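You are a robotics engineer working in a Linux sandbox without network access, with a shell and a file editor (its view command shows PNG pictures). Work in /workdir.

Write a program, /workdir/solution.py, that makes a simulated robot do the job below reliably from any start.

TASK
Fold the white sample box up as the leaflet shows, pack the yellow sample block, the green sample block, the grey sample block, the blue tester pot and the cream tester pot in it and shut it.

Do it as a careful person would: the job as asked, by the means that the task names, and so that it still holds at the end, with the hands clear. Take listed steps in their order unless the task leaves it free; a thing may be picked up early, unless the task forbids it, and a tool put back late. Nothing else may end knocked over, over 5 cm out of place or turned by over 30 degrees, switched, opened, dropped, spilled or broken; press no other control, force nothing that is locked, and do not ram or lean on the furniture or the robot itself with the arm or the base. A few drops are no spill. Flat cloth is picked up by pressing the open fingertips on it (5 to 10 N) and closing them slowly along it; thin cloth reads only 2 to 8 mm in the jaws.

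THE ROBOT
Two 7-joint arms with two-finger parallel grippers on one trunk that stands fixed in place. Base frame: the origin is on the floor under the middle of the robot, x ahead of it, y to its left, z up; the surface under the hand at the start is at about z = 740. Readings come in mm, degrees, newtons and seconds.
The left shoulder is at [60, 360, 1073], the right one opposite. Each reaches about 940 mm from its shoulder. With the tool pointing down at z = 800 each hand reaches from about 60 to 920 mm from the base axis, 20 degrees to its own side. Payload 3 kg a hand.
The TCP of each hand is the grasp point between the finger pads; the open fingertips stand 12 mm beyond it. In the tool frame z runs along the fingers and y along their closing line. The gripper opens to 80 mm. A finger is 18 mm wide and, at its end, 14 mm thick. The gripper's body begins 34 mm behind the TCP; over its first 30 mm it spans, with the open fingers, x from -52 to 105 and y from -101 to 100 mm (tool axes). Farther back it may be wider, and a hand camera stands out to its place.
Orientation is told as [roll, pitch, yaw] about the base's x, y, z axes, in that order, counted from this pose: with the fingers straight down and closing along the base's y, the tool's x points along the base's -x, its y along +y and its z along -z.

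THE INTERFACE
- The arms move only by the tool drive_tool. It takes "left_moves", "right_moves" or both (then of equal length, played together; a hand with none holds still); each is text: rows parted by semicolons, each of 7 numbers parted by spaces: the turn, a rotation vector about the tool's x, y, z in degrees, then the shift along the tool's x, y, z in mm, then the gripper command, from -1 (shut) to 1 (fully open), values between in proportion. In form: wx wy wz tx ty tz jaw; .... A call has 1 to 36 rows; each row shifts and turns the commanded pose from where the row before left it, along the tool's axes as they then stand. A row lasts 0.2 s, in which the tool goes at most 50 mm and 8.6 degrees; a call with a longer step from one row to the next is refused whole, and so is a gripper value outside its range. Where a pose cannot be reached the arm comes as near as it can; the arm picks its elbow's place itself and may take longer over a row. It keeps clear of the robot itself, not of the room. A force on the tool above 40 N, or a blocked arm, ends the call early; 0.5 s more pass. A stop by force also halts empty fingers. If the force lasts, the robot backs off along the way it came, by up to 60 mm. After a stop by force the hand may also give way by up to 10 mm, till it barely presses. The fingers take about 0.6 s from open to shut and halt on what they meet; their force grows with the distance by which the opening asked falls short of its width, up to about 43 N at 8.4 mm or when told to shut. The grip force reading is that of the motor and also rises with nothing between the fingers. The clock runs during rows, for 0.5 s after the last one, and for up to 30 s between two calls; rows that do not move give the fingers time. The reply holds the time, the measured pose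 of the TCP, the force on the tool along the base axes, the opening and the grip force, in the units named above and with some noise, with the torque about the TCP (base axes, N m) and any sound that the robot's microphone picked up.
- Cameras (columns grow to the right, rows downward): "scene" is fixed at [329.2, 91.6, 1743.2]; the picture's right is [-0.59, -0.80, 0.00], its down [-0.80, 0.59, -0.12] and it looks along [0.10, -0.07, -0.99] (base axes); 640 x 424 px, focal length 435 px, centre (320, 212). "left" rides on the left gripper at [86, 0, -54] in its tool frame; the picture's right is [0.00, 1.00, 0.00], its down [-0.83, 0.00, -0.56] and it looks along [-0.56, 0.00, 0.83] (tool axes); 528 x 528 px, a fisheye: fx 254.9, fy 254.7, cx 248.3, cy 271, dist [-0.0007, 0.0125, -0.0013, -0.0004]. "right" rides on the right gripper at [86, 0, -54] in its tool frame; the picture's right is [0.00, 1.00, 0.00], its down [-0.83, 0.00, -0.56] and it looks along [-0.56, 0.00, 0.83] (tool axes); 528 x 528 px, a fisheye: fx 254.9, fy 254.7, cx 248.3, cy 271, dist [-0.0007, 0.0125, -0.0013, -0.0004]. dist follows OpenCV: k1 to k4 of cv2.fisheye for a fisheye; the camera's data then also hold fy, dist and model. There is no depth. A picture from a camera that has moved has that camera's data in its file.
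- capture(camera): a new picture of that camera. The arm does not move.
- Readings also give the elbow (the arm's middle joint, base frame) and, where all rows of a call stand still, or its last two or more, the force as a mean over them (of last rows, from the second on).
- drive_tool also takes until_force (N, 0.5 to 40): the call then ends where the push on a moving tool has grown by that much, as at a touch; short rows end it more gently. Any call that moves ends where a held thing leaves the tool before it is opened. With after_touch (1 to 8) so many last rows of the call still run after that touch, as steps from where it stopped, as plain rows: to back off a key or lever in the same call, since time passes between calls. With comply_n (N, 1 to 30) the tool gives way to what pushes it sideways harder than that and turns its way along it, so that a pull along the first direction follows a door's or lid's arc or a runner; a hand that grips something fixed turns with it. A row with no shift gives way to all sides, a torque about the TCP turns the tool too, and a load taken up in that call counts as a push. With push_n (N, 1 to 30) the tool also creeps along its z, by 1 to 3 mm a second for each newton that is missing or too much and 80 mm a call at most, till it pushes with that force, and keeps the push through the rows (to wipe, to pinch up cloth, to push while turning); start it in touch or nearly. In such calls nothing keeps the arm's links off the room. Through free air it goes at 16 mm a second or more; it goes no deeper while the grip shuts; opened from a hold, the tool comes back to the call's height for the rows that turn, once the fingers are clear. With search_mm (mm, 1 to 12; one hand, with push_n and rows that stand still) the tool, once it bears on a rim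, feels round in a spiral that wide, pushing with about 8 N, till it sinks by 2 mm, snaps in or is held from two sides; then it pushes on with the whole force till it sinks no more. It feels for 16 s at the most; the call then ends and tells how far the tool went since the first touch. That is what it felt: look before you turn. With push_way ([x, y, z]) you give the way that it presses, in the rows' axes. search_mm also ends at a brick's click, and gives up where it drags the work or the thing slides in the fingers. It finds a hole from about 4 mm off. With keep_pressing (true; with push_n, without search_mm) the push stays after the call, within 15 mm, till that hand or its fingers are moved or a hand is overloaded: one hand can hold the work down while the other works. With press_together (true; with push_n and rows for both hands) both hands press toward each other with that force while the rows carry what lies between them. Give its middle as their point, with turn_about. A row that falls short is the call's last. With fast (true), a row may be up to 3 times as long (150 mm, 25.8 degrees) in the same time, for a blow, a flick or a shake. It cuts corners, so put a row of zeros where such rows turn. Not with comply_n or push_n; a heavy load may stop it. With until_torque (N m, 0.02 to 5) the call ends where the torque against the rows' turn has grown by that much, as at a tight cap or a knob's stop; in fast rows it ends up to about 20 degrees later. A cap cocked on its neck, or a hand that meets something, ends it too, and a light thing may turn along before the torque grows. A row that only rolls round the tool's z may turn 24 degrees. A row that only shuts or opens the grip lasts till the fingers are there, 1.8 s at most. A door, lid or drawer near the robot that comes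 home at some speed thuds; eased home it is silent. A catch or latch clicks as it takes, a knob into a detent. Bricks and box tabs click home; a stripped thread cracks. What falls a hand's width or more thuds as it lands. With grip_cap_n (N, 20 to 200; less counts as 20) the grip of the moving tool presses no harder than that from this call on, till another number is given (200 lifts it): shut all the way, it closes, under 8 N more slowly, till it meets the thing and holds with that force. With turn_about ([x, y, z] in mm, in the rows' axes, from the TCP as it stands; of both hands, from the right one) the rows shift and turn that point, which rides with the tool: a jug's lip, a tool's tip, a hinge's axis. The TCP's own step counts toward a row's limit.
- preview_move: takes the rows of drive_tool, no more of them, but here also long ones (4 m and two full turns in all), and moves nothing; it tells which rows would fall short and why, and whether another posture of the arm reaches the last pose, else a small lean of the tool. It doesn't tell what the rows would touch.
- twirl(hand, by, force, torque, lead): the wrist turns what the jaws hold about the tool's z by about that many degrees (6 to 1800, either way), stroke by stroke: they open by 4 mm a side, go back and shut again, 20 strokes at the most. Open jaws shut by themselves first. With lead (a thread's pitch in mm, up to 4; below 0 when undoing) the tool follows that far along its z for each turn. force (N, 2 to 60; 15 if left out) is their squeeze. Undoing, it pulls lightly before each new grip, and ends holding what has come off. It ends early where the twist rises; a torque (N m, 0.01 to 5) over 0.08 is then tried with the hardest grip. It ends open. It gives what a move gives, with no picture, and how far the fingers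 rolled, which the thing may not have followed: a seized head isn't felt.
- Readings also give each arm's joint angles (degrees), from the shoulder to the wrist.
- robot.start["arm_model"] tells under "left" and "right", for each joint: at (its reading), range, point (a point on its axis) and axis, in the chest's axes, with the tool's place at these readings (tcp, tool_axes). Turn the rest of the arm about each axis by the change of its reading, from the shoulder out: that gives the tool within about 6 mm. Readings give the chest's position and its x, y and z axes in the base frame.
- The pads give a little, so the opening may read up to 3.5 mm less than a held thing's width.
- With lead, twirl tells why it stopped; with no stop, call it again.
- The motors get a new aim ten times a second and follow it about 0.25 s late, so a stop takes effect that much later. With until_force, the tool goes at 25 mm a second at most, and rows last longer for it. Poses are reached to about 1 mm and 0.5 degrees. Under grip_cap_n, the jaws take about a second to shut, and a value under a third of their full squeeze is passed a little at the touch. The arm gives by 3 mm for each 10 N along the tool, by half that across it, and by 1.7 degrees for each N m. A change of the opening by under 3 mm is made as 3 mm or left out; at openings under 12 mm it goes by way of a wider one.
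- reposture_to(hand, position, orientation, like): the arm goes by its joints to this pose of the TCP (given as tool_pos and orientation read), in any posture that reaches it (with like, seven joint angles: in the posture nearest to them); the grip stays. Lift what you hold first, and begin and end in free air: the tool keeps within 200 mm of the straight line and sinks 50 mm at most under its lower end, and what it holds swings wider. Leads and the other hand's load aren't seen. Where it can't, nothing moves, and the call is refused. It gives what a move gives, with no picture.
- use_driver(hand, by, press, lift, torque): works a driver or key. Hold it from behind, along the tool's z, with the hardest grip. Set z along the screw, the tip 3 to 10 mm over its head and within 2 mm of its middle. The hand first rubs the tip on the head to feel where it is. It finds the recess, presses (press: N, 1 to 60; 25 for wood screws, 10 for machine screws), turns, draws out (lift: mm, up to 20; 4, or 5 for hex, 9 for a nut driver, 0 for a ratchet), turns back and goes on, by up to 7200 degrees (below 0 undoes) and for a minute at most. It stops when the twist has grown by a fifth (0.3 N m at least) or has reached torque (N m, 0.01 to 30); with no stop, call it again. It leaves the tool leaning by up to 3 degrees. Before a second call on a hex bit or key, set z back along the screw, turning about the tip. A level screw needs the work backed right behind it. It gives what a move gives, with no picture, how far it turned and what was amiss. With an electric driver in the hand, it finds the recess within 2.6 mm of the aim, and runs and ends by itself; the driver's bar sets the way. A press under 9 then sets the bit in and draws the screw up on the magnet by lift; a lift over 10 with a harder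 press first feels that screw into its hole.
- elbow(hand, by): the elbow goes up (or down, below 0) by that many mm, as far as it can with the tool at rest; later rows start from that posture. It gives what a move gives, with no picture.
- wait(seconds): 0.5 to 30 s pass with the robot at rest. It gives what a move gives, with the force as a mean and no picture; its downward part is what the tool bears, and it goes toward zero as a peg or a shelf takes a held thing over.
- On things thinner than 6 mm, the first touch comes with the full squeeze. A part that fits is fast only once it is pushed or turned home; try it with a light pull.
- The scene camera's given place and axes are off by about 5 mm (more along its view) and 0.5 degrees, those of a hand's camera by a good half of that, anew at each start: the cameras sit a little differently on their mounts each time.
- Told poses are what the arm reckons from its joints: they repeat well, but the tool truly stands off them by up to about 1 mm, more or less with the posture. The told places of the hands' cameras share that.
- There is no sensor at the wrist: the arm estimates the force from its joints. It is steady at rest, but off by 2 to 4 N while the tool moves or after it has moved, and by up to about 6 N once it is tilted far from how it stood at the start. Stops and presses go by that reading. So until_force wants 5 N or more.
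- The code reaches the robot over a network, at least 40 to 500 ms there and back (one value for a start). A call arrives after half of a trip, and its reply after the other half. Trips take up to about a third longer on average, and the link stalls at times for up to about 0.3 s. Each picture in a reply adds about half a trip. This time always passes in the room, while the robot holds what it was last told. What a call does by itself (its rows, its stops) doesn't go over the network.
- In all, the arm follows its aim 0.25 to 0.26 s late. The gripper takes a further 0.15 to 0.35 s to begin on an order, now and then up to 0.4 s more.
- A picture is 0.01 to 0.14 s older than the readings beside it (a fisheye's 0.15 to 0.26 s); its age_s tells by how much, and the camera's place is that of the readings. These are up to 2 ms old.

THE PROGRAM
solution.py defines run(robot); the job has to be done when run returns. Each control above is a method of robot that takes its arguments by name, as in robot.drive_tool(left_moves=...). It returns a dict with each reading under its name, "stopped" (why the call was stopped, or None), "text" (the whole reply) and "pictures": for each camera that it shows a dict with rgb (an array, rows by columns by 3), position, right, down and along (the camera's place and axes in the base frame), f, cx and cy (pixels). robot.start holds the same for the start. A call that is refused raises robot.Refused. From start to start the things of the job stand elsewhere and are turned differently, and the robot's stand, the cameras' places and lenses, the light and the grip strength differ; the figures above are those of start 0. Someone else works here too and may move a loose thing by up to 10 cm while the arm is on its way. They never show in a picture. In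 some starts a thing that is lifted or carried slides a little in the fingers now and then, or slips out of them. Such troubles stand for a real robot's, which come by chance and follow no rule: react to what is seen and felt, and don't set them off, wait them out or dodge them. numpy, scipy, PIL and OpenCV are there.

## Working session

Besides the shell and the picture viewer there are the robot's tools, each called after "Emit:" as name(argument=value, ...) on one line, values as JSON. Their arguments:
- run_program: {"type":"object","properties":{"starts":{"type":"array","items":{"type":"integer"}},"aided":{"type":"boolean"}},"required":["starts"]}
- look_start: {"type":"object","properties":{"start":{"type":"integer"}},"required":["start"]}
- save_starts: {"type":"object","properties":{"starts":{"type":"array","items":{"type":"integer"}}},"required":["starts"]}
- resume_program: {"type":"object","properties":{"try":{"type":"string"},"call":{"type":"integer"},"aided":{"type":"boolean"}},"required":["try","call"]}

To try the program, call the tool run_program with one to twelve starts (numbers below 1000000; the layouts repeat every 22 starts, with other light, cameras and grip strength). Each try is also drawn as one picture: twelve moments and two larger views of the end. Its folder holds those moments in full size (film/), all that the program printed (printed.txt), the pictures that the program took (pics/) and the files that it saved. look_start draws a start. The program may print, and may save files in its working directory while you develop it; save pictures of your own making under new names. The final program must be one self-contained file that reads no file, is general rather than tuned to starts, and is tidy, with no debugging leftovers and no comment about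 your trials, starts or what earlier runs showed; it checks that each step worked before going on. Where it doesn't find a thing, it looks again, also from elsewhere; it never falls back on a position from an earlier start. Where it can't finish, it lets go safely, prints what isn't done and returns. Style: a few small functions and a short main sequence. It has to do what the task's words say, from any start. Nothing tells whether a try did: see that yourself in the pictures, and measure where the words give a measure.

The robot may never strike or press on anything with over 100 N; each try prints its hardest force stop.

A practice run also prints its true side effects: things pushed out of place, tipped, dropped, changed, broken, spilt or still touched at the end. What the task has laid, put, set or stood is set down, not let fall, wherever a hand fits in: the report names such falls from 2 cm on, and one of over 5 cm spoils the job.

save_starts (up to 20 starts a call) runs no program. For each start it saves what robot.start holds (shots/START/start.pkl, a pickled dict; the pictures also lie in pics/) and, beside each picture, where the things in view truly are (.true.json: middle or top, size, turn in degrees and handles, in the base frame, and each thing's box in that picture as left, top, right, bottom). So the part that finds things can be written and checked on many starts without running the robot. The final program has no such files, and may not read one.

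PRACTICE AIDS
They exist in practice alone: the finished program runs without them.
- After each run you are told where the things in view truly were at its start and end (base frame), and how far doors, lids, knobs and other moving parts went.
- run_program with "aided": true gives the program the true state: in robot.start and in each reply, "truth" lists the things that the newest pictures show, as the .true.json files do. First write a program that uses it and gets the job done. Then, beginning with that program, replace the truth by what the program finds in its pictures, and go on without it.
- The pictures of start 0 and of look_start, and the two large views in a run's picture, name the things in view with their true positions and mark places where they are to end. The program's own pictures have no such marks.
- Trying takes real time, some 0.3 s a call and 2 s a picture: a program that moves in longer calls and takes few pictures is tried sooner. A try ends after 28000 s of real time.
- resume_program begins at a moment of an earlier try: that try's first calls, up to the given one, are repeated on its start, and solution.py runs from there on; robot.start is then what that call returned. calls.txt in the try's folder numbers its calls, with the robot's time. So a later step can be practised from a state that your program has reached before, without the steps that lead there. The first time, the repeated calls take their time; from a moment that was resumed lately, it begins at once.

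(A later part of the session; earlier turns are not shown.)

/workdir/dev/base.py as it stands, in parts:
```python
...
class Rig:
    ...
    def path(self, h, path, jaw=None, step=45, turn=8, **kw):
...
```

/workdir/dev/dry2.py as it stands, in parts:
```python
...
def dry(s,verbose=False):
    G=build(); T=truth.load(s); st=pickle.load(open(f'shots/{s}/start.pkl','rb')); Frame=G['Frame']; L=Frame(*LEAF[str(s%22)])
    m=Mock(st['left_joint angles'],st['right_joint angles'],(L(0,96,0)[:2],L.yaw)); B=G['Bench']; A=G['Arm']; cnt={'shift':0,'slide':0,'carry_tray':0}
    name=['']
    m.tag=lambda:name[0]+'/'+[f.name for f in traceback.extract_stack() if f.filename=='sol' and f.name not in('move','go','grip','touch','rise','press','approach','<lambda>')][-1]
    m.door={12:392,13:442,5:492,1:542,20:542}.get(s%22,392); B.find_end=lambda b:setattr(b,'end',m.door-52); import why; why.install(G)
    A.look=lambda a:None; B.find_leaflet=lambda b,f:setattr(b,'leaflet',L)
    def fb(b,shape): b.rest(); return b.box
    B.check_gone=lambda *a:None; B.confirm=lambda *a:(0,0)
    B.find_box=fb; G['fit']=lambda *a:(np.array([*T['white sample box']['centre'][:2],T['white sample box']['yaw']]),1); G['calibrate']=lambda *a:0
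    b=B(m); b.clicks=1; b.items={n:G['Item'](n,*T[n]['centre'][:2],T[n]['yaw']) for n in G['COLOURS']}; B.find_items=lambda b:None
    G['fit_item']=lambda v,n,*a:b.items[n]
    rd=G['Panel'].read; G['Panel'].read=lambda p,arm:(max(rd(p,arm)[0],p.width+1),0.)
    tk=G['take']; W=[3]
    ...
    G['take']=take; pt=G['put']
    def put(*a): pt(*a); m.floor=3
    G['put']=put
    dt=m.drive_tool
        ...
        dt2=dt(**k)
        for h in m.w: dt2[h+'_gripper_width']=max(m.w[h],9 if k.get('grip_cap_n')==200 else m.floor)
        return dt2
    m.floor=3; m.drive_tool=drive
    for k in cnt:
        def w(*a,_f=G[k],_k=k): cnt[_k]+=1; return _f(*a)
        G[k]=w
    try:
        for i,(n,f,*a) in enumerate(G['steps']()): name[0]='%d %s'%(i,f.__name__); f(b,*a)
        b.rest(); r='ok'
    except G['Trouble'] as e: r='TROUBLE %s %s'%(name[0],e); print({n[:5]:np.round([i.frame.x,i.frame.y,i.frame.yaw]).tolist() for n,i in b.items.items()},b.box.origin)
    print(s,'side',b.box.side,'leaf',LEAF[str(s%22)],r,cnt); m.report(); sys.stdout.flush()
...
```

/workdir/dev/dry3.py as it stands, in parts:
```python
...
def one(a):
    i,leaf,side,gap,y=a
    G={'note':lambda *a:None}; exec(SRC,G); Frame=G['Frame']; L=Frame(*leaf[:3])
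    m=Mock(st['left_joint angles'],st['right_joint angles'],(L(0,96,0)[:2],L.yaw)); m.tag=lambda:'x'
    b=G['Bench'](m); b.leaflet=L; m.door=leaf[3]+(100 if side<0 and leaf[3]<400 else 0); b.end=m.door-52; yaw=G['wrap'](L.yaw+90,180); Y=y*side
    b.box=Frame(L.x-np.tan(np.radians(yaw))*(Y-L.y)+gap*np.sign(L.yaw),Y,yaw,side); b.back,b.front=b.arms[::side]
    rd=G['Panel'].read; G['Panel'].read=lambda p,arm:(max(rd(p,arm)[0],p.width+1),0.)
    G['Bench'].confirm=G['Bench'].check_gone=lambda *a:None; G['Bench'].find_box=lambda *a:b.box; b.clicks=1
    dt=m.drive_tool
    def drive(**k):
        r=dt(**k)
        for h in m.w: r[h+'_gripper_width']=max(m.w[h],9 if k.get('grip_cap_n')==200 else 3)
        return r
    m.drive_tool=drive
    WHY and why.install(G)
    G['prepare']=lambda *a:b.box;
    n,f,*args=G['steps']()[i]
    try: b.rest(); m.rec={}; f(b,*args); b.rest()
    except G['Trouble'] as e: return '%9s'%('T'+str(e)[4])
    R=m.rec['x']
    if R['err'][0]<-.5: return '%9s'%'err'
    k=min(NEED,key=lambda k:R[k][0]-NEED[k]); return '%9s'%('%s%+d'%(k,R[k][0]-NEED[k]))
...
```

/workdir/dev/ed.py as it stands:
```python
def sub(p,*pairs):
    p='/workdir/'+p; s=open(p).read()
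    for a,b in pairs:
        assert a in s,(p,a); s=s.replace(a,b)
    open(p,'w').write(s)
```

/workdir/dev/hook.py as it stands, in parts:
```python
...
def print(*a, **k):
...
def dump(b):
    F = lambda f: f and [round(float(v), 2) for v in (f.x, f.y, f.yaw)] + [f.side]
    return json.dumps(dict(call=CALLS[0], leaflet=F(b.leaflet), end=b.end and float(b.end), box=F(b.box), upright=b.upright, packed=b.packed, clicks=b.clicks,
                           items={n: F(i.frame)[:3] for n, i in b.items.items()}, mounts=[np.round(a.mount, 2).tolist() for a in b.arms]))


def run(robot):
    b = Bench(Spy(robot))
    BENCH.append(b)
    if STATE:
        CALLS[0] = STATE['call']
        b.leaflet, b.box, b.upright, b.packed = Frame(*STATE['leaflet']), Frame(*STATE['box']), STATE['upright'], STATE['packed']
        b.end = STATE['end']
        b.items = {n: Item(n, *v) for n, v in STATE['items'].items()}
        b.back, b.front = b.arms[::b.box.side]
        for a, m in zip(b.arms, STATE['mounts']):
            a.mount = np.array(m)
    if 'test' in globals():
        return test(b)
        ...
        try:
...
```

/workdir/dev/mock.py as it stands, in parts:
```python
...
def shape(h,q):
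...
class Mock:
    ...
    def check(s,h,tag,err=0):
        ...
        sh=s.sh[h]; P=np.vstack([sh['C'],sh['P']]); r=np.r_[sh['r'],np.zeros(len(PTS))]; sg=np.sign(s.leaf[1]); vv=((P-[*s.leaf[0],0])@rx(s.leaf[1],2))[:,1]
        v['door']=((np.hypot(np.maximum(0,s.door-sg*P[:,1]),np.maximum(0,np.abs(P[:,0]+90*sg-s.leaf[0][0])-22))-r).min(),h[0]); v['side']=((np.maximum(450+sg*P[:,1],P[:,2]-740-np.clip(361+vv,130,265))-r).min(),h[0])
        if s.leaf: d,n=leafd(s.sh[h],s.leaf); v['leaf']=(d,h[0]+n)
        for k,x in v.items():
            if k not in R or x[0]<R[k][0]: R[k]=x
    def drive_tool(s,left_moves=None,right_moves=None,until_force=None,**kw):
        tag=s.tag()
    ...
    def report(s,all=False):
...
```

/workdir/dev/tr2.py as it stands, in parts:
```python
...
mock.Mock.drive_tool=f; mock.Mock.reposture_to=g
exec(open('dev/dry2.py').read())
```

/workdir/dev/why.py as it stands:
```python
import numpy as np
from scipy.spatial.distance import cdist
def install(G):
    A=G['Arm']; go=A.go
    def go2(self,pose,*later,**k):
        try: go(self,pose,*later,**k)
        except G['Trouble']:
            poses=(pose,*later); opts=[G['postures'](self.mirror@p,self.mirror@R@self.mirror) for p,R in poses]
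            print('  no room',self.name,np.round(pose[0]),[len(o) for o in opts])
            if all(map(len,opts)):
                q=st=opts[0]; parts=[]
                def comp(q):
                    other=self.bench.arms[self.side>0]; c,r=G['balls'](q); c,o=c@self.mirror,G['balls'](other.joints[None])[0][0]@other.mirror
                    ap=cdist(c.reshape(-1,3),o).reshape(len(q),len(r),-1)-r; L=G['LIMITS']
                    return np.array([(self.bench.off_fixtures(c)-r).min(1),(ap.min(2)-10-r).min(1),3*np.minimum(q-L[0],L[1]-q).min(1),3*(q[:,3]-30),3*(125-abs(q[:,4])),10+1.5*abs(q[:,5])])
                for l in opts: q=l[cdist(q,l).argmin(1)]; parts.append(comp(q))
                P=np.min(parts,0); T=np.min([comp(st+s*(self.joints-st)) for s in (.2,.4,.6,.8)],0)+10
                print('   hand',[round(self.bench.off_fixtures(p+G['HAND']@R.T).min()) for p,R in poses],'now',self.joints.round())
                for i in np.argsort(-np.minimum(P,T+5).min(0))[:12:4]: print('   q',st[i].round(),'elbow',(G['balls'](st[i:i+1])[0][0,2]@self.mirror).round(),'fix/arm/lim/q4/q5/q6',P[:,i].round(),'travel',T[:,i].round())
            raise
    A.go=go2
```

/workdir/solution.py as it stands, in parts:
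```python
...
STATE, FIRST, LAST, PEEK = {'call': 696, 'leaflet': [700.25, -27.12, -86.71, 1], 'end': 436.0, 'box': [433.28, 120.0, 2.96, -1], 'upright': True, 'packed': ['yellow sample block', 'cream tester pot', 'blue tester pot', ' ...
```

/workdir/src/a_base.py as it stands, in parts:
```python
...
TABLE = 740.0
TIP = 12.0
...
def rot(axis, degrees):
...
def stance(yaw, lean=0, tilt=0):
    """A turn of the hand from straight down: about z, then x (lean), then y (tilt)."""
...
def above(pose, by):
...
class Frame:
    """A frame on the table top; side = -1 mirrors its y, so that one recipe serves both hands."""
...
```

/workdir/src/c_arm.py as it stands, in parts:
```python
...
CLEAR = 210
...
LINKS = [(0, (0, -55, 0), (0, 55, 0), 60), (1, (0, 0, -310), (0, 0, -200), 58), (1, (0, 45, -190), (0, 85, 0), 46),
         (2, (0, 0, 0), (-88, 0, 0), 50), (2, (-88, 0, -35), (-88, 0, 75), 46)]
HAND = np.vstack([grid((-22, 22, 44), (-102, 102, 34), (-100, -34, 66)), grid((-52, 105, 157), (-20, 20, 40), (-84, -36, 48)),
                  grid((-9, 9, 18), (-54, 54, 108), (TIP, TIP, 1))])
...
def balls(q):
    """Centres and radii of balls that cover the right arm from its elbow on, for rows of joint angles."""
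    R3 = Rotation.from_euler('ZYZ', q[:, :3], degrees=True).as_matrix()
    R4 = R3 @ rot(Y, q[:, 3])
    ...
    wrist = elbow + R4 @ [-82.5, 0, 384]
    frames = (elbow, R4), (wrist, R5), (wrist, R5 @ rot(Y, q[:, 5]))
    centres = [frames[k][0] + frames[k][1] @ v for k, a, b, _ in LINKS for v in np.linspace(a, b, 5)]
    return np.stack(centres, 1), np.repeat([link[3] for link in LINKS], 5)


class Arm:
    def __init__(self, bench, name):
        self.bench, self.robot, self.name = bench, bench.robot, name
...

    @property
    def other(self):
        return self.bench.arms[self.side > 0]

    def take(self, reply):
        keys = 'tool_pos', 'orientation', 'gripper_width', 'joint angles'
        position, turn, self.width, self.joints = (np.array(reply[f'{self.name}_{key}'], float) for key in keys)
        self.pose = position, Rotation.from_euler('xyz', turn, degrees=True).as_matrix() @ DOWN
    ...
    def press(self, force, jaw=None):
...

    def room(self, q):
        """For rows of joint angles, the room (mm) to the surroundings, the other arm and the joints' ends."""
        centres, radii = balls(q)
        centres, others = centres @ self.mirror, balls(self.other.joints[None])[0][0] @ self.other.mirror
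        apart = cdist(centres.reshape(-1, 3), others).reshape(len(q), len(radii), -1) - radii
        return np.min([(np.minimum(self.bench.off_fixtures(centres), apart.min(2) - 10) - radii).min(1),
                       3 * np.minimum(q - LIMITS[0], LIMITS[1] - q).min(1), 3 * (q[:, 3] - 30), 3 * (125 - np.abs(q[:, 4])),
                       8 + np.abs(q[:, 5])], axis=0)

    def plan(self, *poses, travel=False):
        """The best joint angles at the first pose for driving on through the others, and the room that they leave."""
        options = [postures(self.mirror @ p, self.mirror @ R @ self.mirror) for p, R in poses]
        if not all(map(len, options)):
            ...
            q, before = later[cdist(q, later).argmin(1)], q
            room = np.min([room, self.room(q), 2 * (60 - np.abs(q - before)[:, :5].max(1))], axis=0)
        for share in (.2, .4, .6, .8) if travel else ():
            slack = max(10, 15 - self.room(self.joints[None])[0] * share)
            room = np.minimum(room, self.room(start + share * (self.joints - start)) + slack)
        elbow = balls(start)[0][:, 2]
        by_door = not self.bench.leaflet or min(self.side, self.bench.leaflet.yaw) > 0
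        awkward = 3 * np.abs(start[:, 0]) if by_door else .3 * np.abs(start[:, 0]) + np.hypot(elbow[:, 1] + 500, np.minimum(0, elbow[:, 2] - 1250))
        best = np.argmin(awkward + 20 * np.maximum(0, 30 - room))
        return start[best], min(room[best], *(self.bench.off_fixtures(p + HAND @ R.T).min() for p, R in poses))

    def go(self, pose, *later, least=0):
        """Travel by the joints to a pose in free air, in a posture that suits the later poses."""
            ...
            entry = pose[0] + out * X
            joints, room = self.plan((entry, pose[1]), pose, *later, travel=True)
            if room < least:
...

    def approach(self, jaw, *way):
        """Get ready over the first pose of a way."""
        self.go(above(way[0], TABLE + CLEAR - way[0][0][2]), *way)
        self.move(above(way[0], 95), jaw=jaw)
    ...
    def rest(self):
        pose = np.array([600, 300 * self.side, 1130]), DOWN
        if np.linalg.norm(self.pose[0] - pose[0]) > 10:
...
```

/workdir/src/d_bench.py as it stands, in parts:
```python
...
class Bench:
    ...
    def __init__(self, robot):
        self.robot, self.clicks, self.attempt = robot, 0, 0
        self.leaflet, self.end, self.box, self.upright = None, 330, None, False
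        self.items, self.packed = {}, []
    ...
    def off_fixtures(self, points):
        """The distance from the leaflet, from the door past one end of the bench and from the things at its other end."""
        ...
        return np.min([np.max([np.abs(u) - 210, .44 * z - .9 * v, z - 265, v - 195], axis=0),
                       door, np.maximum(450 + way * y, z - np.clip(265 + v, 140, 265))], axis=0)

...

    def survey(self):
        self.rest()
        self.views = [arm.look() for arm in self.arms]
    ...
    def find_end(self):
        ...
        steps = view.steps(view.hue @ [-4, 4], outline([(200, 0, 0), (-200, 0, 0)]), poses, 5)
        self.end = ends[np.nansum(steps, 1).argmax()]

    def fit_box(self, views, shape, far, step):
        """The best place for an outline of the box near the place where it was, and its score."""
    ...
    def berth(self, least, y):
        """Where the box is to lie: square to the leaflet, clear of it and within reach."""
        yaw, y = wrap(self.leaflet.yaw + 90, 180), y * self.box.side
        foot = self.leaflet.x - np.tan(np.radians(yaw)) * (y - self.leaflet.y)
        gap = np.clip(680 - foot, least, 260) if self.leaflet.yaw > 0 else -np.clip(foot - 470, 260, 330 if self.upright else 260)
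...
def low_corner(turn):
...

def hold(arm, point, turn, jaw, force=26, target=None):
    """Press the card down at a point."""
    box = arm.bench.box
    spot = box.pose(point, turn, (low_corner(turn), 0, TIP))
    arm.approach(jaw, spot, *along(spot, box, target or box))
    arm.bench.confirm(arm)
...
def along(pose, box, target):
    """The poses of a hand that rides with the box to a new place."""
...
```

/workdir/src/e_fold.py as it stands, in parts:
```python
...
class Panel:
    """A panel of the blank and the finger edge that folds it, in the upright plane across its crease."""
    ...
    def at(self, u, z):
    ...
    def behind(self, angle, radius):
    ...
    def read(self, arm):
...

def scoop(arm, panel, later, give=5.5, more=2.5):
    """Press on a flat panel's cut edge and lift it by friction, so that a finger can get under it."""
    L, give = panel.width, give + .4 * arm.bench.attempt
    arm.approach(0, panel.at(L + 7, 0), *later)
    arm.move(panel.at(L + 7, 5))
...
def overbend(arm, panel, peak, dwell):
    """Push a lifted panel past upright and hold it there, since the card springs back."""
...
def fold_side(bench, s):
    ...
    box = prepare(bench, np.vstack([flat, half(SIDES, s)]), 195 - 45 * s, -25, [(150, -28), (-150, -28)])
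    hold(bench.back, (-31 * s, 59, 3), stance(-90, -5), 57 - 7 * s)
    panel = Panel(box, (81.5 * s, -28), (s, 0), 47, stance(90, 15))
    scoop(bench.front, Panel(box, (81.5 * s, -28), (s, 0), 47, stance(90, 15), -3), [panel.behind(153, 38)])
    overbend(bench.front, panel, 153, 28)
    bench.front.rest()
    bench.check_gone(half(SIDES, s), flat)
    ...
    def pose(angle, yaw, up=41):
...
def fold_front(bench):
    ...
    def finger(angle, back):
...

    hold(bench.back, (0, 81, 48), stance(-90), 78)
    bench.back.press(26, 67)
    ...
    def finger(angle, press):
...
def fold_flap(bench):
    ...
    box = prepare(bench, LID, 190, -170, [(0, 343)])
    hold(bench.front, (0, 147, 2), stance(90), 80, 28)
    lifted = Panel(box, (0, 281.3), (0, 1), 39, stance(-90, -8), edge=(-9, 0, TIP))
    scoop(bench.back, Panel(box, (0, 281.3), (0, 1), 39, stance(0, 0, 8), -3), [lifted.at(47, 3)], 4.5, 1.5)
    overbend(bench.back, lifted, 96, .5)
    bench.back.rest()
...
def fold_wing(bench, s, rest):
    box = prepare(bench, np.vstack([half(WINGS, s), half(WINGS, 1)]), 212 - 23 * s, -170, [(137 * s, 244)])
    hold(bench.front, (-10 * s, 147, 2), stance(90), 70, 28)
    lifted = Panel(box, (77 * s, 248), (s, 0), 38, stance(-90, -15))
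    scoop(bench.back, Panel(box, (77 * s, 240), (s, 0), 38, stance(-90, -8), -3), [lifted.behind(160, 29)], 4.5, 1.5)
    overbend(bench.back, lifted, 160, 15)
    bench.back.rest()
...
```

```bash
cd /workdir; grep -n 'LIM *=' dev/ik.py | cut -c1-200; python3 - <<'E'
import sys,re; sys.path.insert(0,'dev')
s=open('dev/dry2.py').read()
s=s.replace("    def put(*a): pt(*a); m.floor=3\n","""    def put(arm,way):
        q0=arm.joints.round(); pl=[arm.plan(w) for w in way[-1:]]; pt(arm,way); m.floor=3
        if os.environ.get('V'): print('      q',q0,arm.joints.round())
""")
open('dev/dry2.py','w').write(s)
E
cat > /tmp/t.py <<'E'
import sys; sys.path[:0]=['dev','.']
sys.argv=sys.argv[:1]
exec(open('dev/dry2.py').read().replace("for i,(n,f,*a) in enumerate(G['steps']()):","for i,(n,f,*a) in enumerate(G['steps']()[:2]):"))
dry(18)
E
V=1 OMP_NUM_THREADS=1 timeout 500 python3 /tmp/t.py | cut -c1-150
```

```text
3:LIM = np.array([[-164, 164], [-99, 99], [-164, 164], [6, 174], [-164, 164], [-33, 179], [-209, 119.]])
  1 fold_side green left 0 [618.  45. 162.] -> [673.  54. 760.]
      q [  14.   45.   16.  104.  -20.   34. -156.] [ -63.   48.   76.  115.  -88.   41. -208.]
18 side -1 leaf [745, -150, -84] ok {'shift': 1, 'slide': 1, 'carry_tray': 0}
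   1 fold_side/put | lim 0 l7; err -425 l; leaf 7 lbody;
```

```bash
cd /workdir; python3 - <<'E'
import sys; sys.path.insert(0,'dev')
from ed import sub
sub('src/c_arm.py',("2 * (60 - np.abs(q - before)[:, :5].max(1))","120 - (np.abs(q - before) * [2, 2, 2, 2, 2, 1, 1]).max(1)"))
sub('src/e_fold.py',("hold(bench.back, (0, 81, 48), stance(-90), 78)","hold(bench.back, (0, 83, 48), stance(-90, -3), 78)"))
E
python3 - <<'E'
import sys; sys.path[:0]=['/workdir/dev','/workdir']
import os; os.chdir('/workdir')
from ov import *
b=Frame(0,0,0); t=stance(-90,-3); p,R=b.pose((0,83,48),t,(low_corner(t),0,TIP)); print(p+R[:,2]*12, R[:,2])
E
(N=8 timeout 570 ./dall 18 0)
```

```text
[1.99840144e-15 7.40123342e+01 7.88471024e+02] [ 0.         -0.05233596 -0.99862953]
0 side 1 leaf [715, 31, -94.0] ok {'shift': 4, 'slide': 3, 'carry_tray': 2}
   7 fold_front/fold_front | hand 3 body/l7;
```

```bash
cd /workdir; sed -i 's/timeout 280/timeout 560/' dall; python3 - <<'E'
import sys; sys.path.insert(0,'dev')
from ed import sub
sub('src/e_fold.py',("hold(bench.back, (0, 83, 48), stance(-90, -3), 78)","hold(bench.back, (0, 90, 48), stance(-90, -3), 78)"))
sub('src/d_bench.py',("np.maximum(450 + way * y,","np.maximum(940 - self.end + way * y,"))
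sub('dev/mock.py',("np.maximum(450+sg*P[:,1]","np.maximum(992-s.door+sg*P[:,1]"))
E
sed -i 's/| tail -40/| tail -70/' d3; time S="(1,)" timeout 575 ./d3 "[1,2,3,4,5,6,7]" "[(447,-2,98,392)]" "[150,190,240]" "[-25,-100,-170,-240,-310]"
```

```text
op 1  y: [-25, -100, -170, -240, -310] (side +1 | side -1)
447 150        Tr       Tr       Tr       Tl       Tl  | 
447 190        Tr       Tr       Tr       Tl       Tl  | 
447 240        Tr       Tr       Tl       Tl       Tl  | 
op 2  y: [-25, -100, -170, -240, -310] (side +1 | side -1)
447 150        Tr    arm+6    arm+6  hand-32       Tl  | 
447 190        Tr    arm+0    arm+1       Tr       Tl  | 
447 240        Tr       Tr       Tr       Tl       Tl  | 
op 3  y: [-25, -100, -170, -240, -310] (side +1 | side -1)
447 150    lim+21  leaf+16   leaf+6   lim+20   lim+17  | 
447 190    lim+22   lim+22   lim+23   lim+26   lim+18  | 
447 240      q4+5    q4+13    q4+14    q4+10       Tr  | 
op 4  y: [-25, -100, -170, -240, -310] (side +1 | side -1)
447 150        Tr   leaf+0   leaf+6   lim+20   lim+10  | 
447 190     q6+12     q6+9   lim+25   lim+17   lim+13  | 
447 240    lim+26   lim+26   lim+20    q6+14    lim+6  | 
op 5  y: [-25, -100, -170, -240, -310] (side +1 | side -1)
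447 150    lim+24    lim+5       Tl       Tl       Tl  | 
447 190    lim+10   leaf-7       Tl       Tl       Tl  | 
447 240    leaf-9       Tl       Tl       Tl       Tl  | 
op 6  y: [-25, -100, -170, -240, -310] (side +1 | side -1)
447 150        Tl       Tl       Tl       Tl       Tl  | 
447 190    lim+10    lim+1    lim-2       Tl       Tl  | 
447 240    lim+18       Tl    lim+0       Tl       Tl  | 
op 7  y: [-25, -100, -170, -240, -310] (side +1 | side -1)
447 150    arm-23   arm-20    arm-8   hand-4       Tl  | 
447 190        Tr   arm-21   arm-13   hand-6       Tl  | 
447 240        Tr   arm-24    arm+0       Tl       Tl  | 
real	0m24.508s
user	0m42.452s
sys	0m0.988s
```

```bash
cd /workdir; S="(1,)" ./d3 "[1]" "[(447,-2,98,392)]" "[240]" "[-25,-100]" why | cut -c1-200; S="(1,)" timeout 575 ./d3 "[8,9,10,11,12,18]" "[(447,-2,98,392)]" "[150,190,240]" "[-100,-170,-240,-310]"
```

```text
op 1  y: [-25, -100] (side +1 | side -1)
  no room right [546. -68. 950.] [300, 308, 164]
  no room right [ 557. -143.  950.] [320, 328, 272]
   hand [96, 10, 93] now [-82.  31. 101. 112. -31.  77.  29.]
   q [ 141.  -30. -110.  124.  -19.   44.  -57.] elbow [ 252. -417. 1331.] fix/arm/lim/q4/q5/q6 [ 32. -34.  -2. 224. 259.  49.] travel [172.  93. 168. 262. 299.  96.]
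   q [ 135.  -42. -103.  123.  -34.   49.  -47.] elbow [ 276. -460. 1297.] fix/arm/lim/q4/q5/q6 [ 30. -34.  21. 219. 208.  61.] travel [191. 108. 171. 261. 284. 102.]
   q [-48.  65.  87. 120. -59.  64. -33.] elbow [ 314. -521. 1201.] fix/arm/lim/q4/q5/q6 [ 15. -34.  64. 214. 149.  84.] travel [136.  84. 132. 260. 226. 120.]
   hand [96, 10, 93] now [-82.  31. 101. 112. -31.  77.  29.]
   q [ 129.  -27. -107.  128.  -15.   45.  -67.] elbow [ 225. -439. 1343.] fix/arm/lim/q4/q5/q6 [ 37.  -0.  20. 237. 272.  48.] travel [168.  97. 159. 264. 302.  97.]
   q [ 128.  -29. -106.  128.  -18.   45.  -65.] elbow [ 229. -448. 1338.] fix/arm/lim/q4/q5/q6 [ 36.  -0.  25. 236. 262.  49.] travel [168. 103. 159. 264. 300.  97.]
   q [122. -48. -97. 125. -42.  54. -49.] elbow [ 259. -523. 1275.] fix/arm/lim/q4/q5/q6 [ 30.  -0.  61. 228. 190.  68.] travel [190. 129. 164. 263. 266. 108.]
447 240        Tr       Tr  | 
op 8  y: [-100, -170, -240, -310] (side +1 | side -1)
447 150   hand+28   lim+25   lim+25  leaf+23  | 
447 190    lim+28   lim+29  door+29   lim+16  | 
447 240    lim+28  door+29   lim+27   lim+23  | 
op 9  y: [-100, -170, -240, -310] (side +1 | side -1)
447 150        Tl    arm-5    arm+6  hand+11  | 
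447 190        Tl    arm-6    arm+6  hand+11  | 
447 240        Tl    arm-1    arm+3    arm+5  | 
op 10  y: [-100, -170, -240, -310] (side +1 | side -1)
447 150        Tl       Tl       Tl       Tl  | 
447 190        Tl       Tl       Tl       Tl  | 
447 240        Tl       Tl       Tl  hand-17  | 
op 11  y: [-100, -170, -240, -310] (side +1 | side -1)
447 150        Tl       Tl       Tl       Tl  | 
447 190        Tl       Tl       Tl       Tl  | 
447 240        Tl       Tl       Tl       Tl  | 
op 12  y: [-100, -170, -240, -310] (side +1 | side -1)
447 150    leaf-2   leaf-2  leaf+16   lim+28  | 
447 190     lim+9   lim+20   lim+23   lim+31  | 
447 240    lim+21   lim+22   lim+28   lim+28  | 
op 18  y: [-100, -170, -240, -310] (side +1 | side -1)
447 150     arm+1    arm+3   leaf-6       Tl  | 
447 190    arm+12    lim+8       Tl       Tl  | 
447 240    lim+11       Tl       Tl       Tl  | 
```

```bash
cd /workdir; S="(1,)" ./d3 "[10,11]" "[(447,-2,98,392)]" "[210]" "[-240]" why | cut -c1-160;  S="(1,)" ./d3 "[10,11]" "[(447,-2,98,392)]" "[210]" "[-310]" why | cut -c1-160 | grep -v hand
```

```text
op 10  y: [-240] (side +1 | side -1)
  no room left [524. -28. 950.] [256, 260, 236]
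   hand [83, -3, 61] now [-69. -10.  71. 113.  10.  70.  -1.]
   q [-109.  -20.  145.  116.   26.   47.  -61.] elbow [ 159.  213. 1348.] fix/arm/lim/q4/q5/q6 [ 36.  -1.  -4. 230. 232.  51.] travel [ 58. 132. 110. 261. 316.
   q [ 52.  17. -14. 117.  17.  44. -55.] elbow [ 179.  240. 1352.] fix/arm/lim/q4/q5/q6 [ 27.  18. 166. 235. 282.  43.] travel [-13. 139. 184. 261. 339.  95.]
   q [-99. -23. 134. 115.  32.  49. -65.] elbow [ 145.  194. 1341.] fix/arm/lim/q4/q5/q6 [ 33. -12.  33. 226. 196.  61.] travel [ 63. 136. 137. 260. 301. 100.]
447 210        Tl  | 
op 11  y: [-240] (side +1 | side -1)
  no room left [792.   9. 950.] [76, 68, 128]
   hand [319, 233, 177] now [-69. -10.  71. 113.  10.  70.  -1.]
   q [-150.  -57.  169.   51.   15.   67.  -63.] elbow [ 335.  219. 1179.] fix/arm/lim/q4/q5/q6 [ -6. -29. -31.  42. 291.  67.] travel [ 93. 107.  53. 110. 342.
   q [-137.  -63.  139.   49.   43.   72.  -71.] elbow [ 323.  188. 1162.] fix/arm/lim/q4/q5/q6 [-30. -38.  32.  37. 221.  79.] travel [100. 151. 125. 105. 276.
   q [-166.  -58. -159.   51.  -14.   67.  -53.] elbow [ 352.  256. 1176.] fix/arm/lim/q4/q5/q6 [ 25.  -9. -22.  43. 334.  63.] travel [-48.  61.  63. 110. 358.
447 210        Tl  | 
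op 10  y: [-310] (side +1 | side -1)
  no room left [534. -98. 950.] [156, 160, 156]
   q [-109.  -28.  148.  103.   29.   51.  -57.] elbow [ 170.  174. 1318.] fix/arm/lim/q4/q5/q6 [ 26.   7.   8. 195. 234.  59.] travel [ 70. 146. 104. 236. 310.
   q [-90. -39. 124. 102.  47.  59. -67.] elbow [ 129.  125. 1289.] fix/arm/lim/q4/q5/q6 [ 11.  -8.  67. 189. 174.  75.] travel [ 84. 158. 163. 232. 266. 112.]
   q [-87. -43. 119. 101.  52.  62. -69.] elbow [ 119.  113. 1279.] fix/arm/lim/q4/q5/q6 [  5. -12.  92. 187. 150.  83.] travel [ 88. 161. 174. 231. 255. 115.]
447 210        Tl  | 
op 11  y: [-310] (side +1 | side -1)
  no room left [802. -61. 950.] [0, 0, 100]
447 210        Tl  | 
```

```bash
cd /workdir; python3 - <<'E'
import sys; sys.path.insert(0,'dev')
from ed import sub
sub('src/c_arm.py',
("    def room(self, q):\n","    def room(self, q, beside):\n"),
("balls(self.other.joints[None])[0][0]","balls(beside[None])[0][0]"),
("""    def plan(self, *poses, travel=False):
        \"\"\"The best joint angles at the first pose for driving on through the others, and the room that they leave.\"\"\"
""","""    def plan(self, *poses, travel=False, beside=None, then=()):
        \"\"\"The best joint angles at the first pose for driving on through the others, and the room that they leave.

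        The other arm stands as it does, or with the joint angles beside; then is a way that it is to go afterwards.
        \"\"\"
        beside = self.other.joints if beside is None else beside
"""),
("np.min([room, self.room(q), 120","np.min([room, self.room(q, beside), 120"),
("""            slack = max(10, 15 - self.room(self.joints[None])[0] * share)
            room = np.minimum(room, self.room(start + share * (self.joints - start)) + slack)
""","""            slack = max(10, 15 - self.room(self.joints[None], beside)[0] * share)
            room = np.minimum(room, self.room(start + share * (self.joints - start), beside) + slack)
"""),
("""        best = np.argmin(awkward + 20 * np.maximum(0, 30 - room))
""","""        picks = np.argsort(awkward + 20 * np.maximum(0, 30 - room))[:120:6]
        for k in picks if then else ():
            room[k] = min(room[k], self.other.plan(clear_of(then[0]), *then, travel=True, beside=q[k])[1])
        best = min(picks, key=lambda k: awkward[k] + 20 * max(0, 30 - room[k]))
"""),
("def go(self, pose, *later, least=0):","def go(self, pose, *later, least=0, then=()):"),
("pose, *later, travel=True)","pose, *later, travel=True, then=then)"),
("""    def approach(self, jaw, *way):
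""","""    def approach(self, jaw, *way, then=()):
"""),
("self.go(above(way[0], TABLE + CLEAR - way[0][0][2]), *way)","self.go(clear_of(way[0]), *way, then=then)"),
("class Arm:\n","def clear_of(pose):\n    return above(pose, TABLE + CLEAR - pose[0][2])\n\n\nclass Arm:\n"),
("np.array([600, 300 * self.side, 1130])","np.array([600, 300 * self.side + 1.5 * self.bench.aside, 1130])"))
sub('src/d_bench.py',
("self.leaflet, self.end, self.box, self.upright = None, 330, None, False","self.leaflet, self.end, self.aside, self.box, self.upright = None, 330, 0, None, False"),
("        self.end = ends[np.nansum(steps, 1).argmax()]\n","        self.end = ends[np.nansum(steps, 1).argmax()]\n        self.aside = .6 * min(0, self.end - 492) * (way > 0)\n"),
("def hold(arm, point, turn, jaw, force=26, target=None):\n    \"\"\"Press the card down at a point.\"\"\"","def hold(arm, point, turn, jaw, force=26, target=None, then=()):\n    \"\"\"Press the card down at a point, leaving room for the way that the other arm is then to go.\"\"\""),
("*along(spot, box, target or box))","*along(spot, box, target or box), then=then)"),
("y * self.box.side\n","y * self.box.side + self.aside\n"))
sub('src/e_fold.py',
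("""def scoop(arm, panel, later, give=5.5, more=2.5):""","""def scoop(arm, panel, way, give=5.5, more=2.5):"""),
("arm.approach(0, panel.at(L + 7, 0), *later)","arm.approach(0, *way)"),
("""    hold(bench.back, (-31 * s, 59, 3), stance(-90, -5), 57 - 7 * s)
    panel = Panel(box, (81.5 * s, -28), (s, 0), 47, stance(90, 15))
    scoop(bench.front, Panel(box, (81.5 * s, -28), (s, 0), 47, stance(90, 15), -3), [panel.behind(153, 38)])
    overbend(bench.front, panel, 153, 28)
""","""    lying, lifted = (Panel(box, (81.5 * s, -28), (s, 0), 47, stance(90, 15), wedge) for wedge in (-3, 0))
    way = [lying.at(54, 0), lifted.behind(153, 38)]
    hold(bench.back, (-31 * s, 59, 3), stance(-90, -5), 57 - 7 * s, then=way)
    scoop(bench.front, lying, way)
    overbend(bench.front, lifted, 153, 28)
"""),
("""    hold(bench.back, (0, 90, 48), stance(-90, -3), 78)
    bench.back.press(26, 67)
    scoop(arm, Panel(box, (50, -112.5), (0, -1), 70, stance(180, 0, 6), -2), [finger(35, 39)], 5, 2)
""","""    lying = Panel(box, (50, -112.5), (0, -1), 70, stance(180, 0, 6), -2)
    way = [lying.at(77, 0), finger(35, 14), finger(72, 15)]
    hold(bench.back, (0, 90, 48), stance(-90, -3), 78, then=way)
    bench.back.press(26, 67)
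    scoop(arm, lying, way, 5, 2)
"""),
("""    hold(bench.front, (0, 147, 2), stance(90), 80, 28)
    lifted = Panel(box, (0, 281.3), (0, 1), 39, stance(-90, -8), edge=(-9, 0, TIP))
    scoop(bench.back, Panel(box, (0, 281.3), (0, 1), 39, stance(0, 0, 8), -3), [lifted.at(47, 3)], 4.5, 1.5)
""","""    lying = Panel(box, (0, 281.3), (0, 1), 39, stance(0, 0, 8), -3)
    lifted = Panel(box, (0, 281.3), (0, 1), 39, stance(-90, -8), edge=(-9, 0, TIP))
    way = [lying.at(46, 0), lifted.at(47, 3), lifted.behind(96, 30)]
    hold(bench.front, (0, 147, 2), stance(90), 80, 28, then=way)
    scoop(bench.back, lying, way, 4.5, 1.5)
"""),
("""    hold(bench.front, (-10 * s, 147, 2), stance(90), 70, 28)
    lifted = Panel(box, (77 * s, 248), (s, 0), 38, stance(-90, -15))
    scoop(bench.back, Panel(box, (77 * s, 240), (s, 0), 38, stance(-90, -8), -3), [lifted.behind(160, 29)], 4.5, 1.5)
""","""    lying = Panel(box, (77 * s, 240), (s, 0), 38, stance(-90, -8), -3)
    lifted = Panel(box, (77 * s, 248), (s, 0), 38, stance(-90, -15))
    way = [lying.at(45, 0), lifted.behind(160, 29)]
    hold(bench.front, (-10 * s, 147, 2), stance(90), 70, 28, then=way)
    scoop(bench.back, lying, way, 4.5, 1.5)
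"""))
sub('dev/dry3.py',("b.end=m.door-52;","b.end=m.door-52; b.aside=.6*min(0,b.end-492)*(L.yaw>0);"))
sub('dev/dry2.py',("B.find_end=lambda b:setattr(b,'end',m.door-52)","B.find_end=lambda b:b.__dict__.update(end=m.door-52,aside=.6*min(0,m.door-544)*(L.yaw>0))"))
sub('dev/hook.py',("end=b.end and float(b.end),","end=float(b.end), aside=float(b.aside),"),("b.end = STATE['end']","b.end, b.aside = STATE['end'], STATE.get('aside', 0)"))
E
time S="(1,)" timeout 575 ./d3 "[1,2,7,9,10,11]" "[(447,-2,98,392)]" "[150,190,235]" "[-60,-120,-180,-240,-300]"
```

```text
op 1  y: [-60, -120, -180, -240, -300] (side +1 | side -1)
447 150        Tl       Tl  hand-29       Tl       Tl  | 
447 190        Tl       Tl  hand-15       Tl       Tl  | 
447 235        Tl  hand-27       Tl       Tl       Tl  | 
op 2  y: [-60, -120, -180, -240, -300] (side +1 | side -1)
447 150   hand-21    lim+4    arm+6  hand-25       Tl  | 
447 190   hand-62  hand-52  hand-40       Tl       Tl  | 
447 235        Tl       Tl       Tl       Tl       Tl  | 
op 7  y: [-60, -120, -180, -240, -300] (side +1 | side -1)
447 150     arm-3   hand+4   hand+4   hand+4       Tl  | 
447 190     lim+0    arm+0    lim+2   hand+4       Tl  | 
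447 235        Tl       Tl   hand+4       Tl       Tl  | 
op 9  y: [-60, -120, -180, -240, -300] (side +1 | side -1)
447 150        Tr       Tr    arm-1    arm+6   lim+10  | 
447 190        Tr       Tr    arm-2    arm+6    lim+9  | 
447 235        Tr  hand-55  hand-24    arm+6    lim+4  | 
op 10  y: [-60, -120, -180, -240, -300] (side +1 | side -1)
447 150        Tr       Tr       Tr       Tr       Tr  | 
447 190        Tr       Tr       Tr       Tr       Tr  | 
447 235        Tr       Tr  hand-38       Tr  hand-13  | 
op 11  y: [-60, -120, -180, -240, -300] (side +1 | side -1)
447 150        Tr       Tr       Tr       Tr       Tr  | 
447 190        Tr       Tr       Tr       Tr       Tr  | 
447 235        Tr       Tr       Tr       Tr       Tr  | 
real	0m39.059s
user	1m9.204s
sys	0m2.084s
```

```bash
cd /workdir; python3 - <<'E'
import sys; sys.path.insert(0,'dev')
from ed import sub
sub('src/c_arm.py',
("""    \"\"\"Centres and radii of balls that cover the right arm from its elbow on, for rows of joint angles.\"\"\"
""","""    \"\"\"For rows of joint angles, the centres of balls that cover the right arm from its elbow on, and points of its hand.\"\"\"
"""),
("""    frames = (elbow, R4), (wrist, R5), (wrist, R5 @ rot(Y, q[:, 5]))
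    centres = [frames[k][0] + frames[k][1] @ v for k, a, b, _ in LINKS for v in np.linspace(a, b, 5)]
    return np.stack(centres, 1), np.repeat([link[3] for link in LINKS], 5)
""","""    R6 = R5 @ rot(Y, q[:, 5])
    frames = (elbow, R4), (wrist, R5), (wrist, R6)
    centres = [frames[k][0] + frames[k][1] @ v for k, a, b, _ in LINKS for v in np.linspace(a, b, 5)]
    return np.stack(centres, 1), (wrist + R6 @ [-88, 0, 207])[:, None] + HAND @ (R6 @ rot(Z, q[:, 6])).swapaxes(1, 2)


def gaps(points, others):
    return cdist(points.reshape(-1, 3), others[0]).reshape(*points.shape[:2], -1)
"""),
("""        centres, radii = balls(q)
        centres, others = centres @ self.mirror, balls(beside[None])[0][0] @ self.other.mirror
        apart = cdist(centres.reshape(-1, 3), others).reshape(len(q), len(radii), -1) - radii
        return np.min([(np.minimum(self.bench.off_fixtures(centres), apart.min(2) - 10) - radii).min(1),
""","""        links, hand = (points @ self.mirror for points in balls(q))
        others, other_hand = (points @ self.other.mirror for points in balls(beside[None]))
        return np.min([(np.minimum(self.bench.off_fixtures(links), (gaps(links, others) - RADII).min(2) - 5) - RADII).min(1),
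                       3 * (gaps(hand, others) - RADII).min((1, 2)), 3 * (gaps(links, other_hand).min(2) - RADII).min(1),
"""),
("HAND = np.vstack","RADII = np.repeat([link[3] for link in LINKS], 5)\nHAND = np.vstack"))
open('dev/why.py','w').write('''import numpy as np
from scipy.spatial.distance import cdist
def install(G):
    A=G['Arm']; go=A.go
    def explain(self,poses,beside):
        opts=[G['postures'](self.mirror@p,self.mirror@R@self.mirror) for p,R in poses]
        print('  ',self.name,np.round(poses[0][0]),[len(o) for o in opts],'hand',[round(self.bench.off_fixtures(p+G['HAND']@R.T).min()) for p,R in poses])
        if not all(map(len,opts)): return
        q=st=opts[0]; parts=[]; r=G['RADII']; L=G['LIMITS']; gaps=G['gaps']
        def comp(q):
            c,h=(p@self.mirror for p in G['balls'](q)); o,oh=(p@self.other.mirror for p in G['balls'](beside[None]))
            return np.array([(self.bench.off_fixtures(c)-r).min(1),((gaps(c,o)-r).min(2)-5-r).min(1),3*np.minimum((gaps(h,o)-r).min((1,2)),(gaps(c,oh).min(2)-r).min(1)),3*np.minimum(q-L[0],L[1]-q).min(1),3*(q[:,3]-30),8+abs(q[:,5])])
        for l in opts: q=l[cdist(q,l).argmin(1)]; parts.append(comp(q))
        P=np.min(parts,0); W=np.argmin(parts,0); T=np.min([comp(st+s*(self.joints-st)) for s in (.2,.4,.6,.8)],0)+10; N='fix arm hand lim q4 q6'.split()
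        for i in np.argsort(-np.minimum(P,T+5).min(0))[:10:5]: print('     q',st[i].round().astype(int),'el',(G['balls'](st[i:i+1])[0][0,2]@self.mirror).round().astype(int),*['%s@%d=%d'%(n,w,v) for n,v,w in zip(N,P[:,i],W[:,i]) if v<25],*['T%s=%d'%(n,v) for n,v in zip(N,T[:,i]) if v<20])
    def go2(self,pose,*later,**k):
        try: go(self,pose,*later,**k)
        except G['Trouble']:
            explain(self,(pose,*later),self.other.joints)
            if k.get('then'):
                q=self.plan(pose,*later,travel=True,then=k['then'])[0]
                if q is not None: print('     holder',q.round().astype(int)); explain(self.other,(G['clear_of'](k['then'][0]),*k['then']),q)
            raise
    A.go=go2
''')
E
time S="(1,)" timeout 575 ./d3 "[1,2,7,9,10,11]" "[(447,-2,98,392)]" "[150,190,235]" "[-60,-120,-180,-240,-300]"; S="(1,)" ./d3 "[1]" "[(447,-2,98,392)]" "[235]" "[-120]" why | cut -c1-160;  S="(1,)" ./d3 "[10]" "[(447,-2,98,392)]" "[235]" "[-270]" why | cut -c1-160;  S="(1,)" ./d3 "[11]" "[(447,-2,98,392)]" "[150]" "[-240]" why | cut -c1-160
```

```text
op 1  y: [-60, -120, -180, -240, -300] (side +1 | side -1)
447 150        Tl       Tl  hand-17       Tl       Tl  | 
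447 190        Tl       Tl  hand-15       Tl       Tl  | 
447 235        Tl  hand-27       Tl       Tl       Tl  | 
op 2  y: [-60, -120, -180, -240, -300] (side +1 | side -1)
447 150    hand-7    lim+4    arm+6    arm-3       Tl  | 
447 190     arm-3    arm-3    arm+1   arm-11       Tl  | 
447 235        Tl       Tl       Tl       Tl       Tl  | 
op 7  y: [-60, -120, -180, -240, -300] (side +1 | side -1)
447 150     arm-3   hand+4   hand+4   hand+4       Tl  | 
447 190     arm-4    arm+0    lim+2   hand+4       Tl  | 
447 235        Tl       Tl   hand+4       Tl       Tl  | 
op 9  y: [-60, -120, -180, -240, -300] (side +1 | side -1)
447 150        Tr       Tr    arm-4    arm+6   lim+10  | 
447 190        Tr       Tr    arm-5    arm+6    lim+9  | 
447 235        Tr       Tr    arm+1    arm+6    lim+4  | 
op 10  y: [-60, -120, -180, -240, -300] (side +1 | side -1)
447 150        Tr       Tr       Tr       Tr       Tr  | 
447 190        Tr       Tr       Tr       Tr       Tr  | 
447 235        Tr       Tr   arm-13       Tr  hand-13  | 
op 11  y: [-60, -120, -180, -240, -300] (side +1 | side -1)
447 150        Tr       Tr       Tr       Tr       Tr  | 
447 190        Tr       Tr       Tr       Tr       Tr  | 
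447 235        Tr       Tr       Tr       Tr       Tr  | 
op 1  y: [-120] (side +1 | side -1)
447 235   hand-27  | 
op 10  y: [-270] (side +1 | side -1)
447 235    hand-5  | 
op 11  y: [-240] (side +1 | side -1)
   right [600. -96. 950.] [260, 256, 256, 256, 256, 256, 256, 256] hand [140, 54, 54, 54, 54, 54, 54, 54]
     q [-38  45  74 111 -49  64 -41] el [ 299 -444 1279]
     q [-34  38  68 112 -42  59 -45] el [ 286 -421 1301]
     holder [-41  59  83 110 -62  74 -35]
   left [732.   9. 950.] [120, 116, 152] hand [266, 180, 123]
     q [-160  -41 -171   78   -1   54  -55] el [ 309  256 1257] arm@0=-4 hand@1=23 lim@1=-21 Tfix=-48
     q [-170  -43 -157   78  -13   55  -49] el [ 323  282 1251] arm@0=8 lim@2=-27 Tfix=-48
447 150        Tr  | 
real	0m54.403s
user	1m37.321s
sys	0m5.008s
```

```bash
cd /workdir; python3 - <<'E'
import sys; sys.path.insert(0,'dev')
from ed import sub
sub('src/c_arm.py',("np.array([600, 300 * self.side + 1.5 * self.bench.aside, 1130])","self.bench.home + 300 * self.side * Y"))
sub('src/d_bench.py',
("self.leaflet, self.end, self.aside, self.box, self.upright = None, 330, 0, None, False","self.leaflet, self.end, self.box, self.upright = None, 330, None, False"),
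("        self.aside = .6 * min(0, self.end - 492) * (way > 0)\n",""),
("    def survey(self):\n","""    @property
    def home(self):
        \"\"\"The point between the resting hands; from behind the leaflet it lies farther out and away from the door.\"\"\"
        return np.array([690, min(0, self.end - 492), 1130] if self.leaflet and self.leaflet.yaw > 0 else [600, 0, 1130])

    def survey(self):
"""),
("y * self.box.side + self.aside\n","y * self.box.side + .6 * self.home[1]\n"))
sub('dev/dry3.py',(" b.aside=.6*min(0,b.end-492)*(L.yaw>0);",""),("    R=m.rec['x']\n","    R=m.rec['x']; WHY and m.report()\n"))
sub('dev/dry2.py',("b.__dict__.update(end=m.door-52,aside=.6*min(0,m.door-544)*(L.yaw>0))","b.__dict__.update(end=m.door-52)"))
sub('dev/hook.py',(" aside=float(b.aside),",""),("b.end, b.aside = STATE['end'], STATE.get('aside', 0)","b.end = STATE['end']"))
sub('dev/mock.py',("            if k not in R or x[0]<R[k][0]: R[k]=x\n","            if k not in R or x[0]<R[k][0]: R[k]=(x[0],x[1]+'@'+h[0]+sys._getframe(1).f_code.co_name[0]+'%d'%(s.pose(h)[0][2]-740))\n"))
E
time S="(1,)" timeout 575 ./d3 "[1,2,7,9,10,11]" "[(447,-2,98,392)]" "[150,190,235]" "[-60,-120,-180,-240,-300]"; S="(1,)" ./d3 "[1]" "[(447,-2,98,392)]" "[235]" "[-120]" why | cut -c1-160;  S="(1,)" ./d3 "[10]" "[(447,-2,98,392)]" "[235]" "[-240]" why | cut -c1-160;  S="(1,)" ./d3 "[11]" "[(447,-2,98,392)]" "[150]" "[-240]" why | cut -c1-160
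```

```text
op 1  y: [-60, -120, -180, -240, -300] (side +1 | side -1)
447 150        Tl       Tl       Tl       Tl       Tl  | 
447 190        Tl       Tl  door-11       Tl       Tl  | 
447 235        Tl  hand-27       Tl       Tl       Tl  | 
op 2  y: [-60, -120, -180, -240, -300] (side +1 | side -1)
447 150     lim+6   hand+7    arm+6    arm-3       Tl  | 
447 190     lim+2    lim+1    arm+1  hand-50       Tl  | 
447 235        Tl       Tl       Tl       Tl       Tl  | 
op 7  y: [-60, -120, -180, -240, -300] (side +1 | side -1)
447 150     arm-3   hand+4   hand+4   hand+4       Tl  | 
447 190     arm-4    arm+0    lim+2  door-56       Tl  | 
447 235        Tl       Tl   hand+4       Tl       Tl  | 
op 9  y: [-60, -120, -180, -240, -300] (side +1 | side -1)
447 150        Tr       Tr    arm-4    arm+6   lim+10  | 
447 190        Tr       Tr    arm-5    arm+6    lim+9  | 
447 235        Tr       Tr    arm-1    arm+6    lim+4  | 
op 10  y: [-60, -120, -180, -240, -300] (side +1 | side -1)
447 150        Tr       Tr       Tr       Tr       Tr  | 
447 190        Tr       Tr       Tr       Tr       Tr  | 
447 235        Tr       Tr  door-16   hand-6  door-17  | 
op 11  y: [-60, -120, -180, -240, -300] (side +1 | side -1)
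447 150        Tr       Tr       Tr       Tr       Tr  | 
447 190        Tr       Tr       Tr       Tr       Tr  | 
447 235        Tr       Tr       Tr       Tr       Tr  | 
op 1  y: [-120] (side +1 | side -1)
   x | arm 5 plate/l7@rd100; hand -22 block/plate@rd173; lim 2 l3@ld13; leaf 1 rbody@rd16;
447 235   hand-27  | 
op 10  y: [-240] (side +1 | side -1)
   x | arm 12 plate/plate@ld26; hand -1 block/plate@ld176; door 5 l@lr430;
447 235    hand-6  | 
op 11  y: [-240] (side +1 | side -1)
   right [600. -96. 950.] [260, 256, 256, 256, 256, 256, 256, 256] hand [140, 54, 54, 54, 54, 54, 54, 54]
     q [-38  45  74 111 -49  64 -41] el [ 299 -444 1279]
     q [-34  38  68 112 -42  59 -45] el [ 286 -421 1301]
     holder [-41  59  83 110 -62  74 -35]
   left [732.   9. 950.] [120, 116, 152] hand [266, 180, 123]
     q [-164  -42 -166   78   -5   54  -53] el [ 314  265 1255] arm@0=0 lim@2=-16
     q [-174  -45 -152   78  -17   56  -47] el [ 327  291 1247] fix@0=23 arm@0=12 lim@2=-37
447 150        Tr  | 
real	0m47.650s
user	1m21.838s
sys	0m4.763s
```

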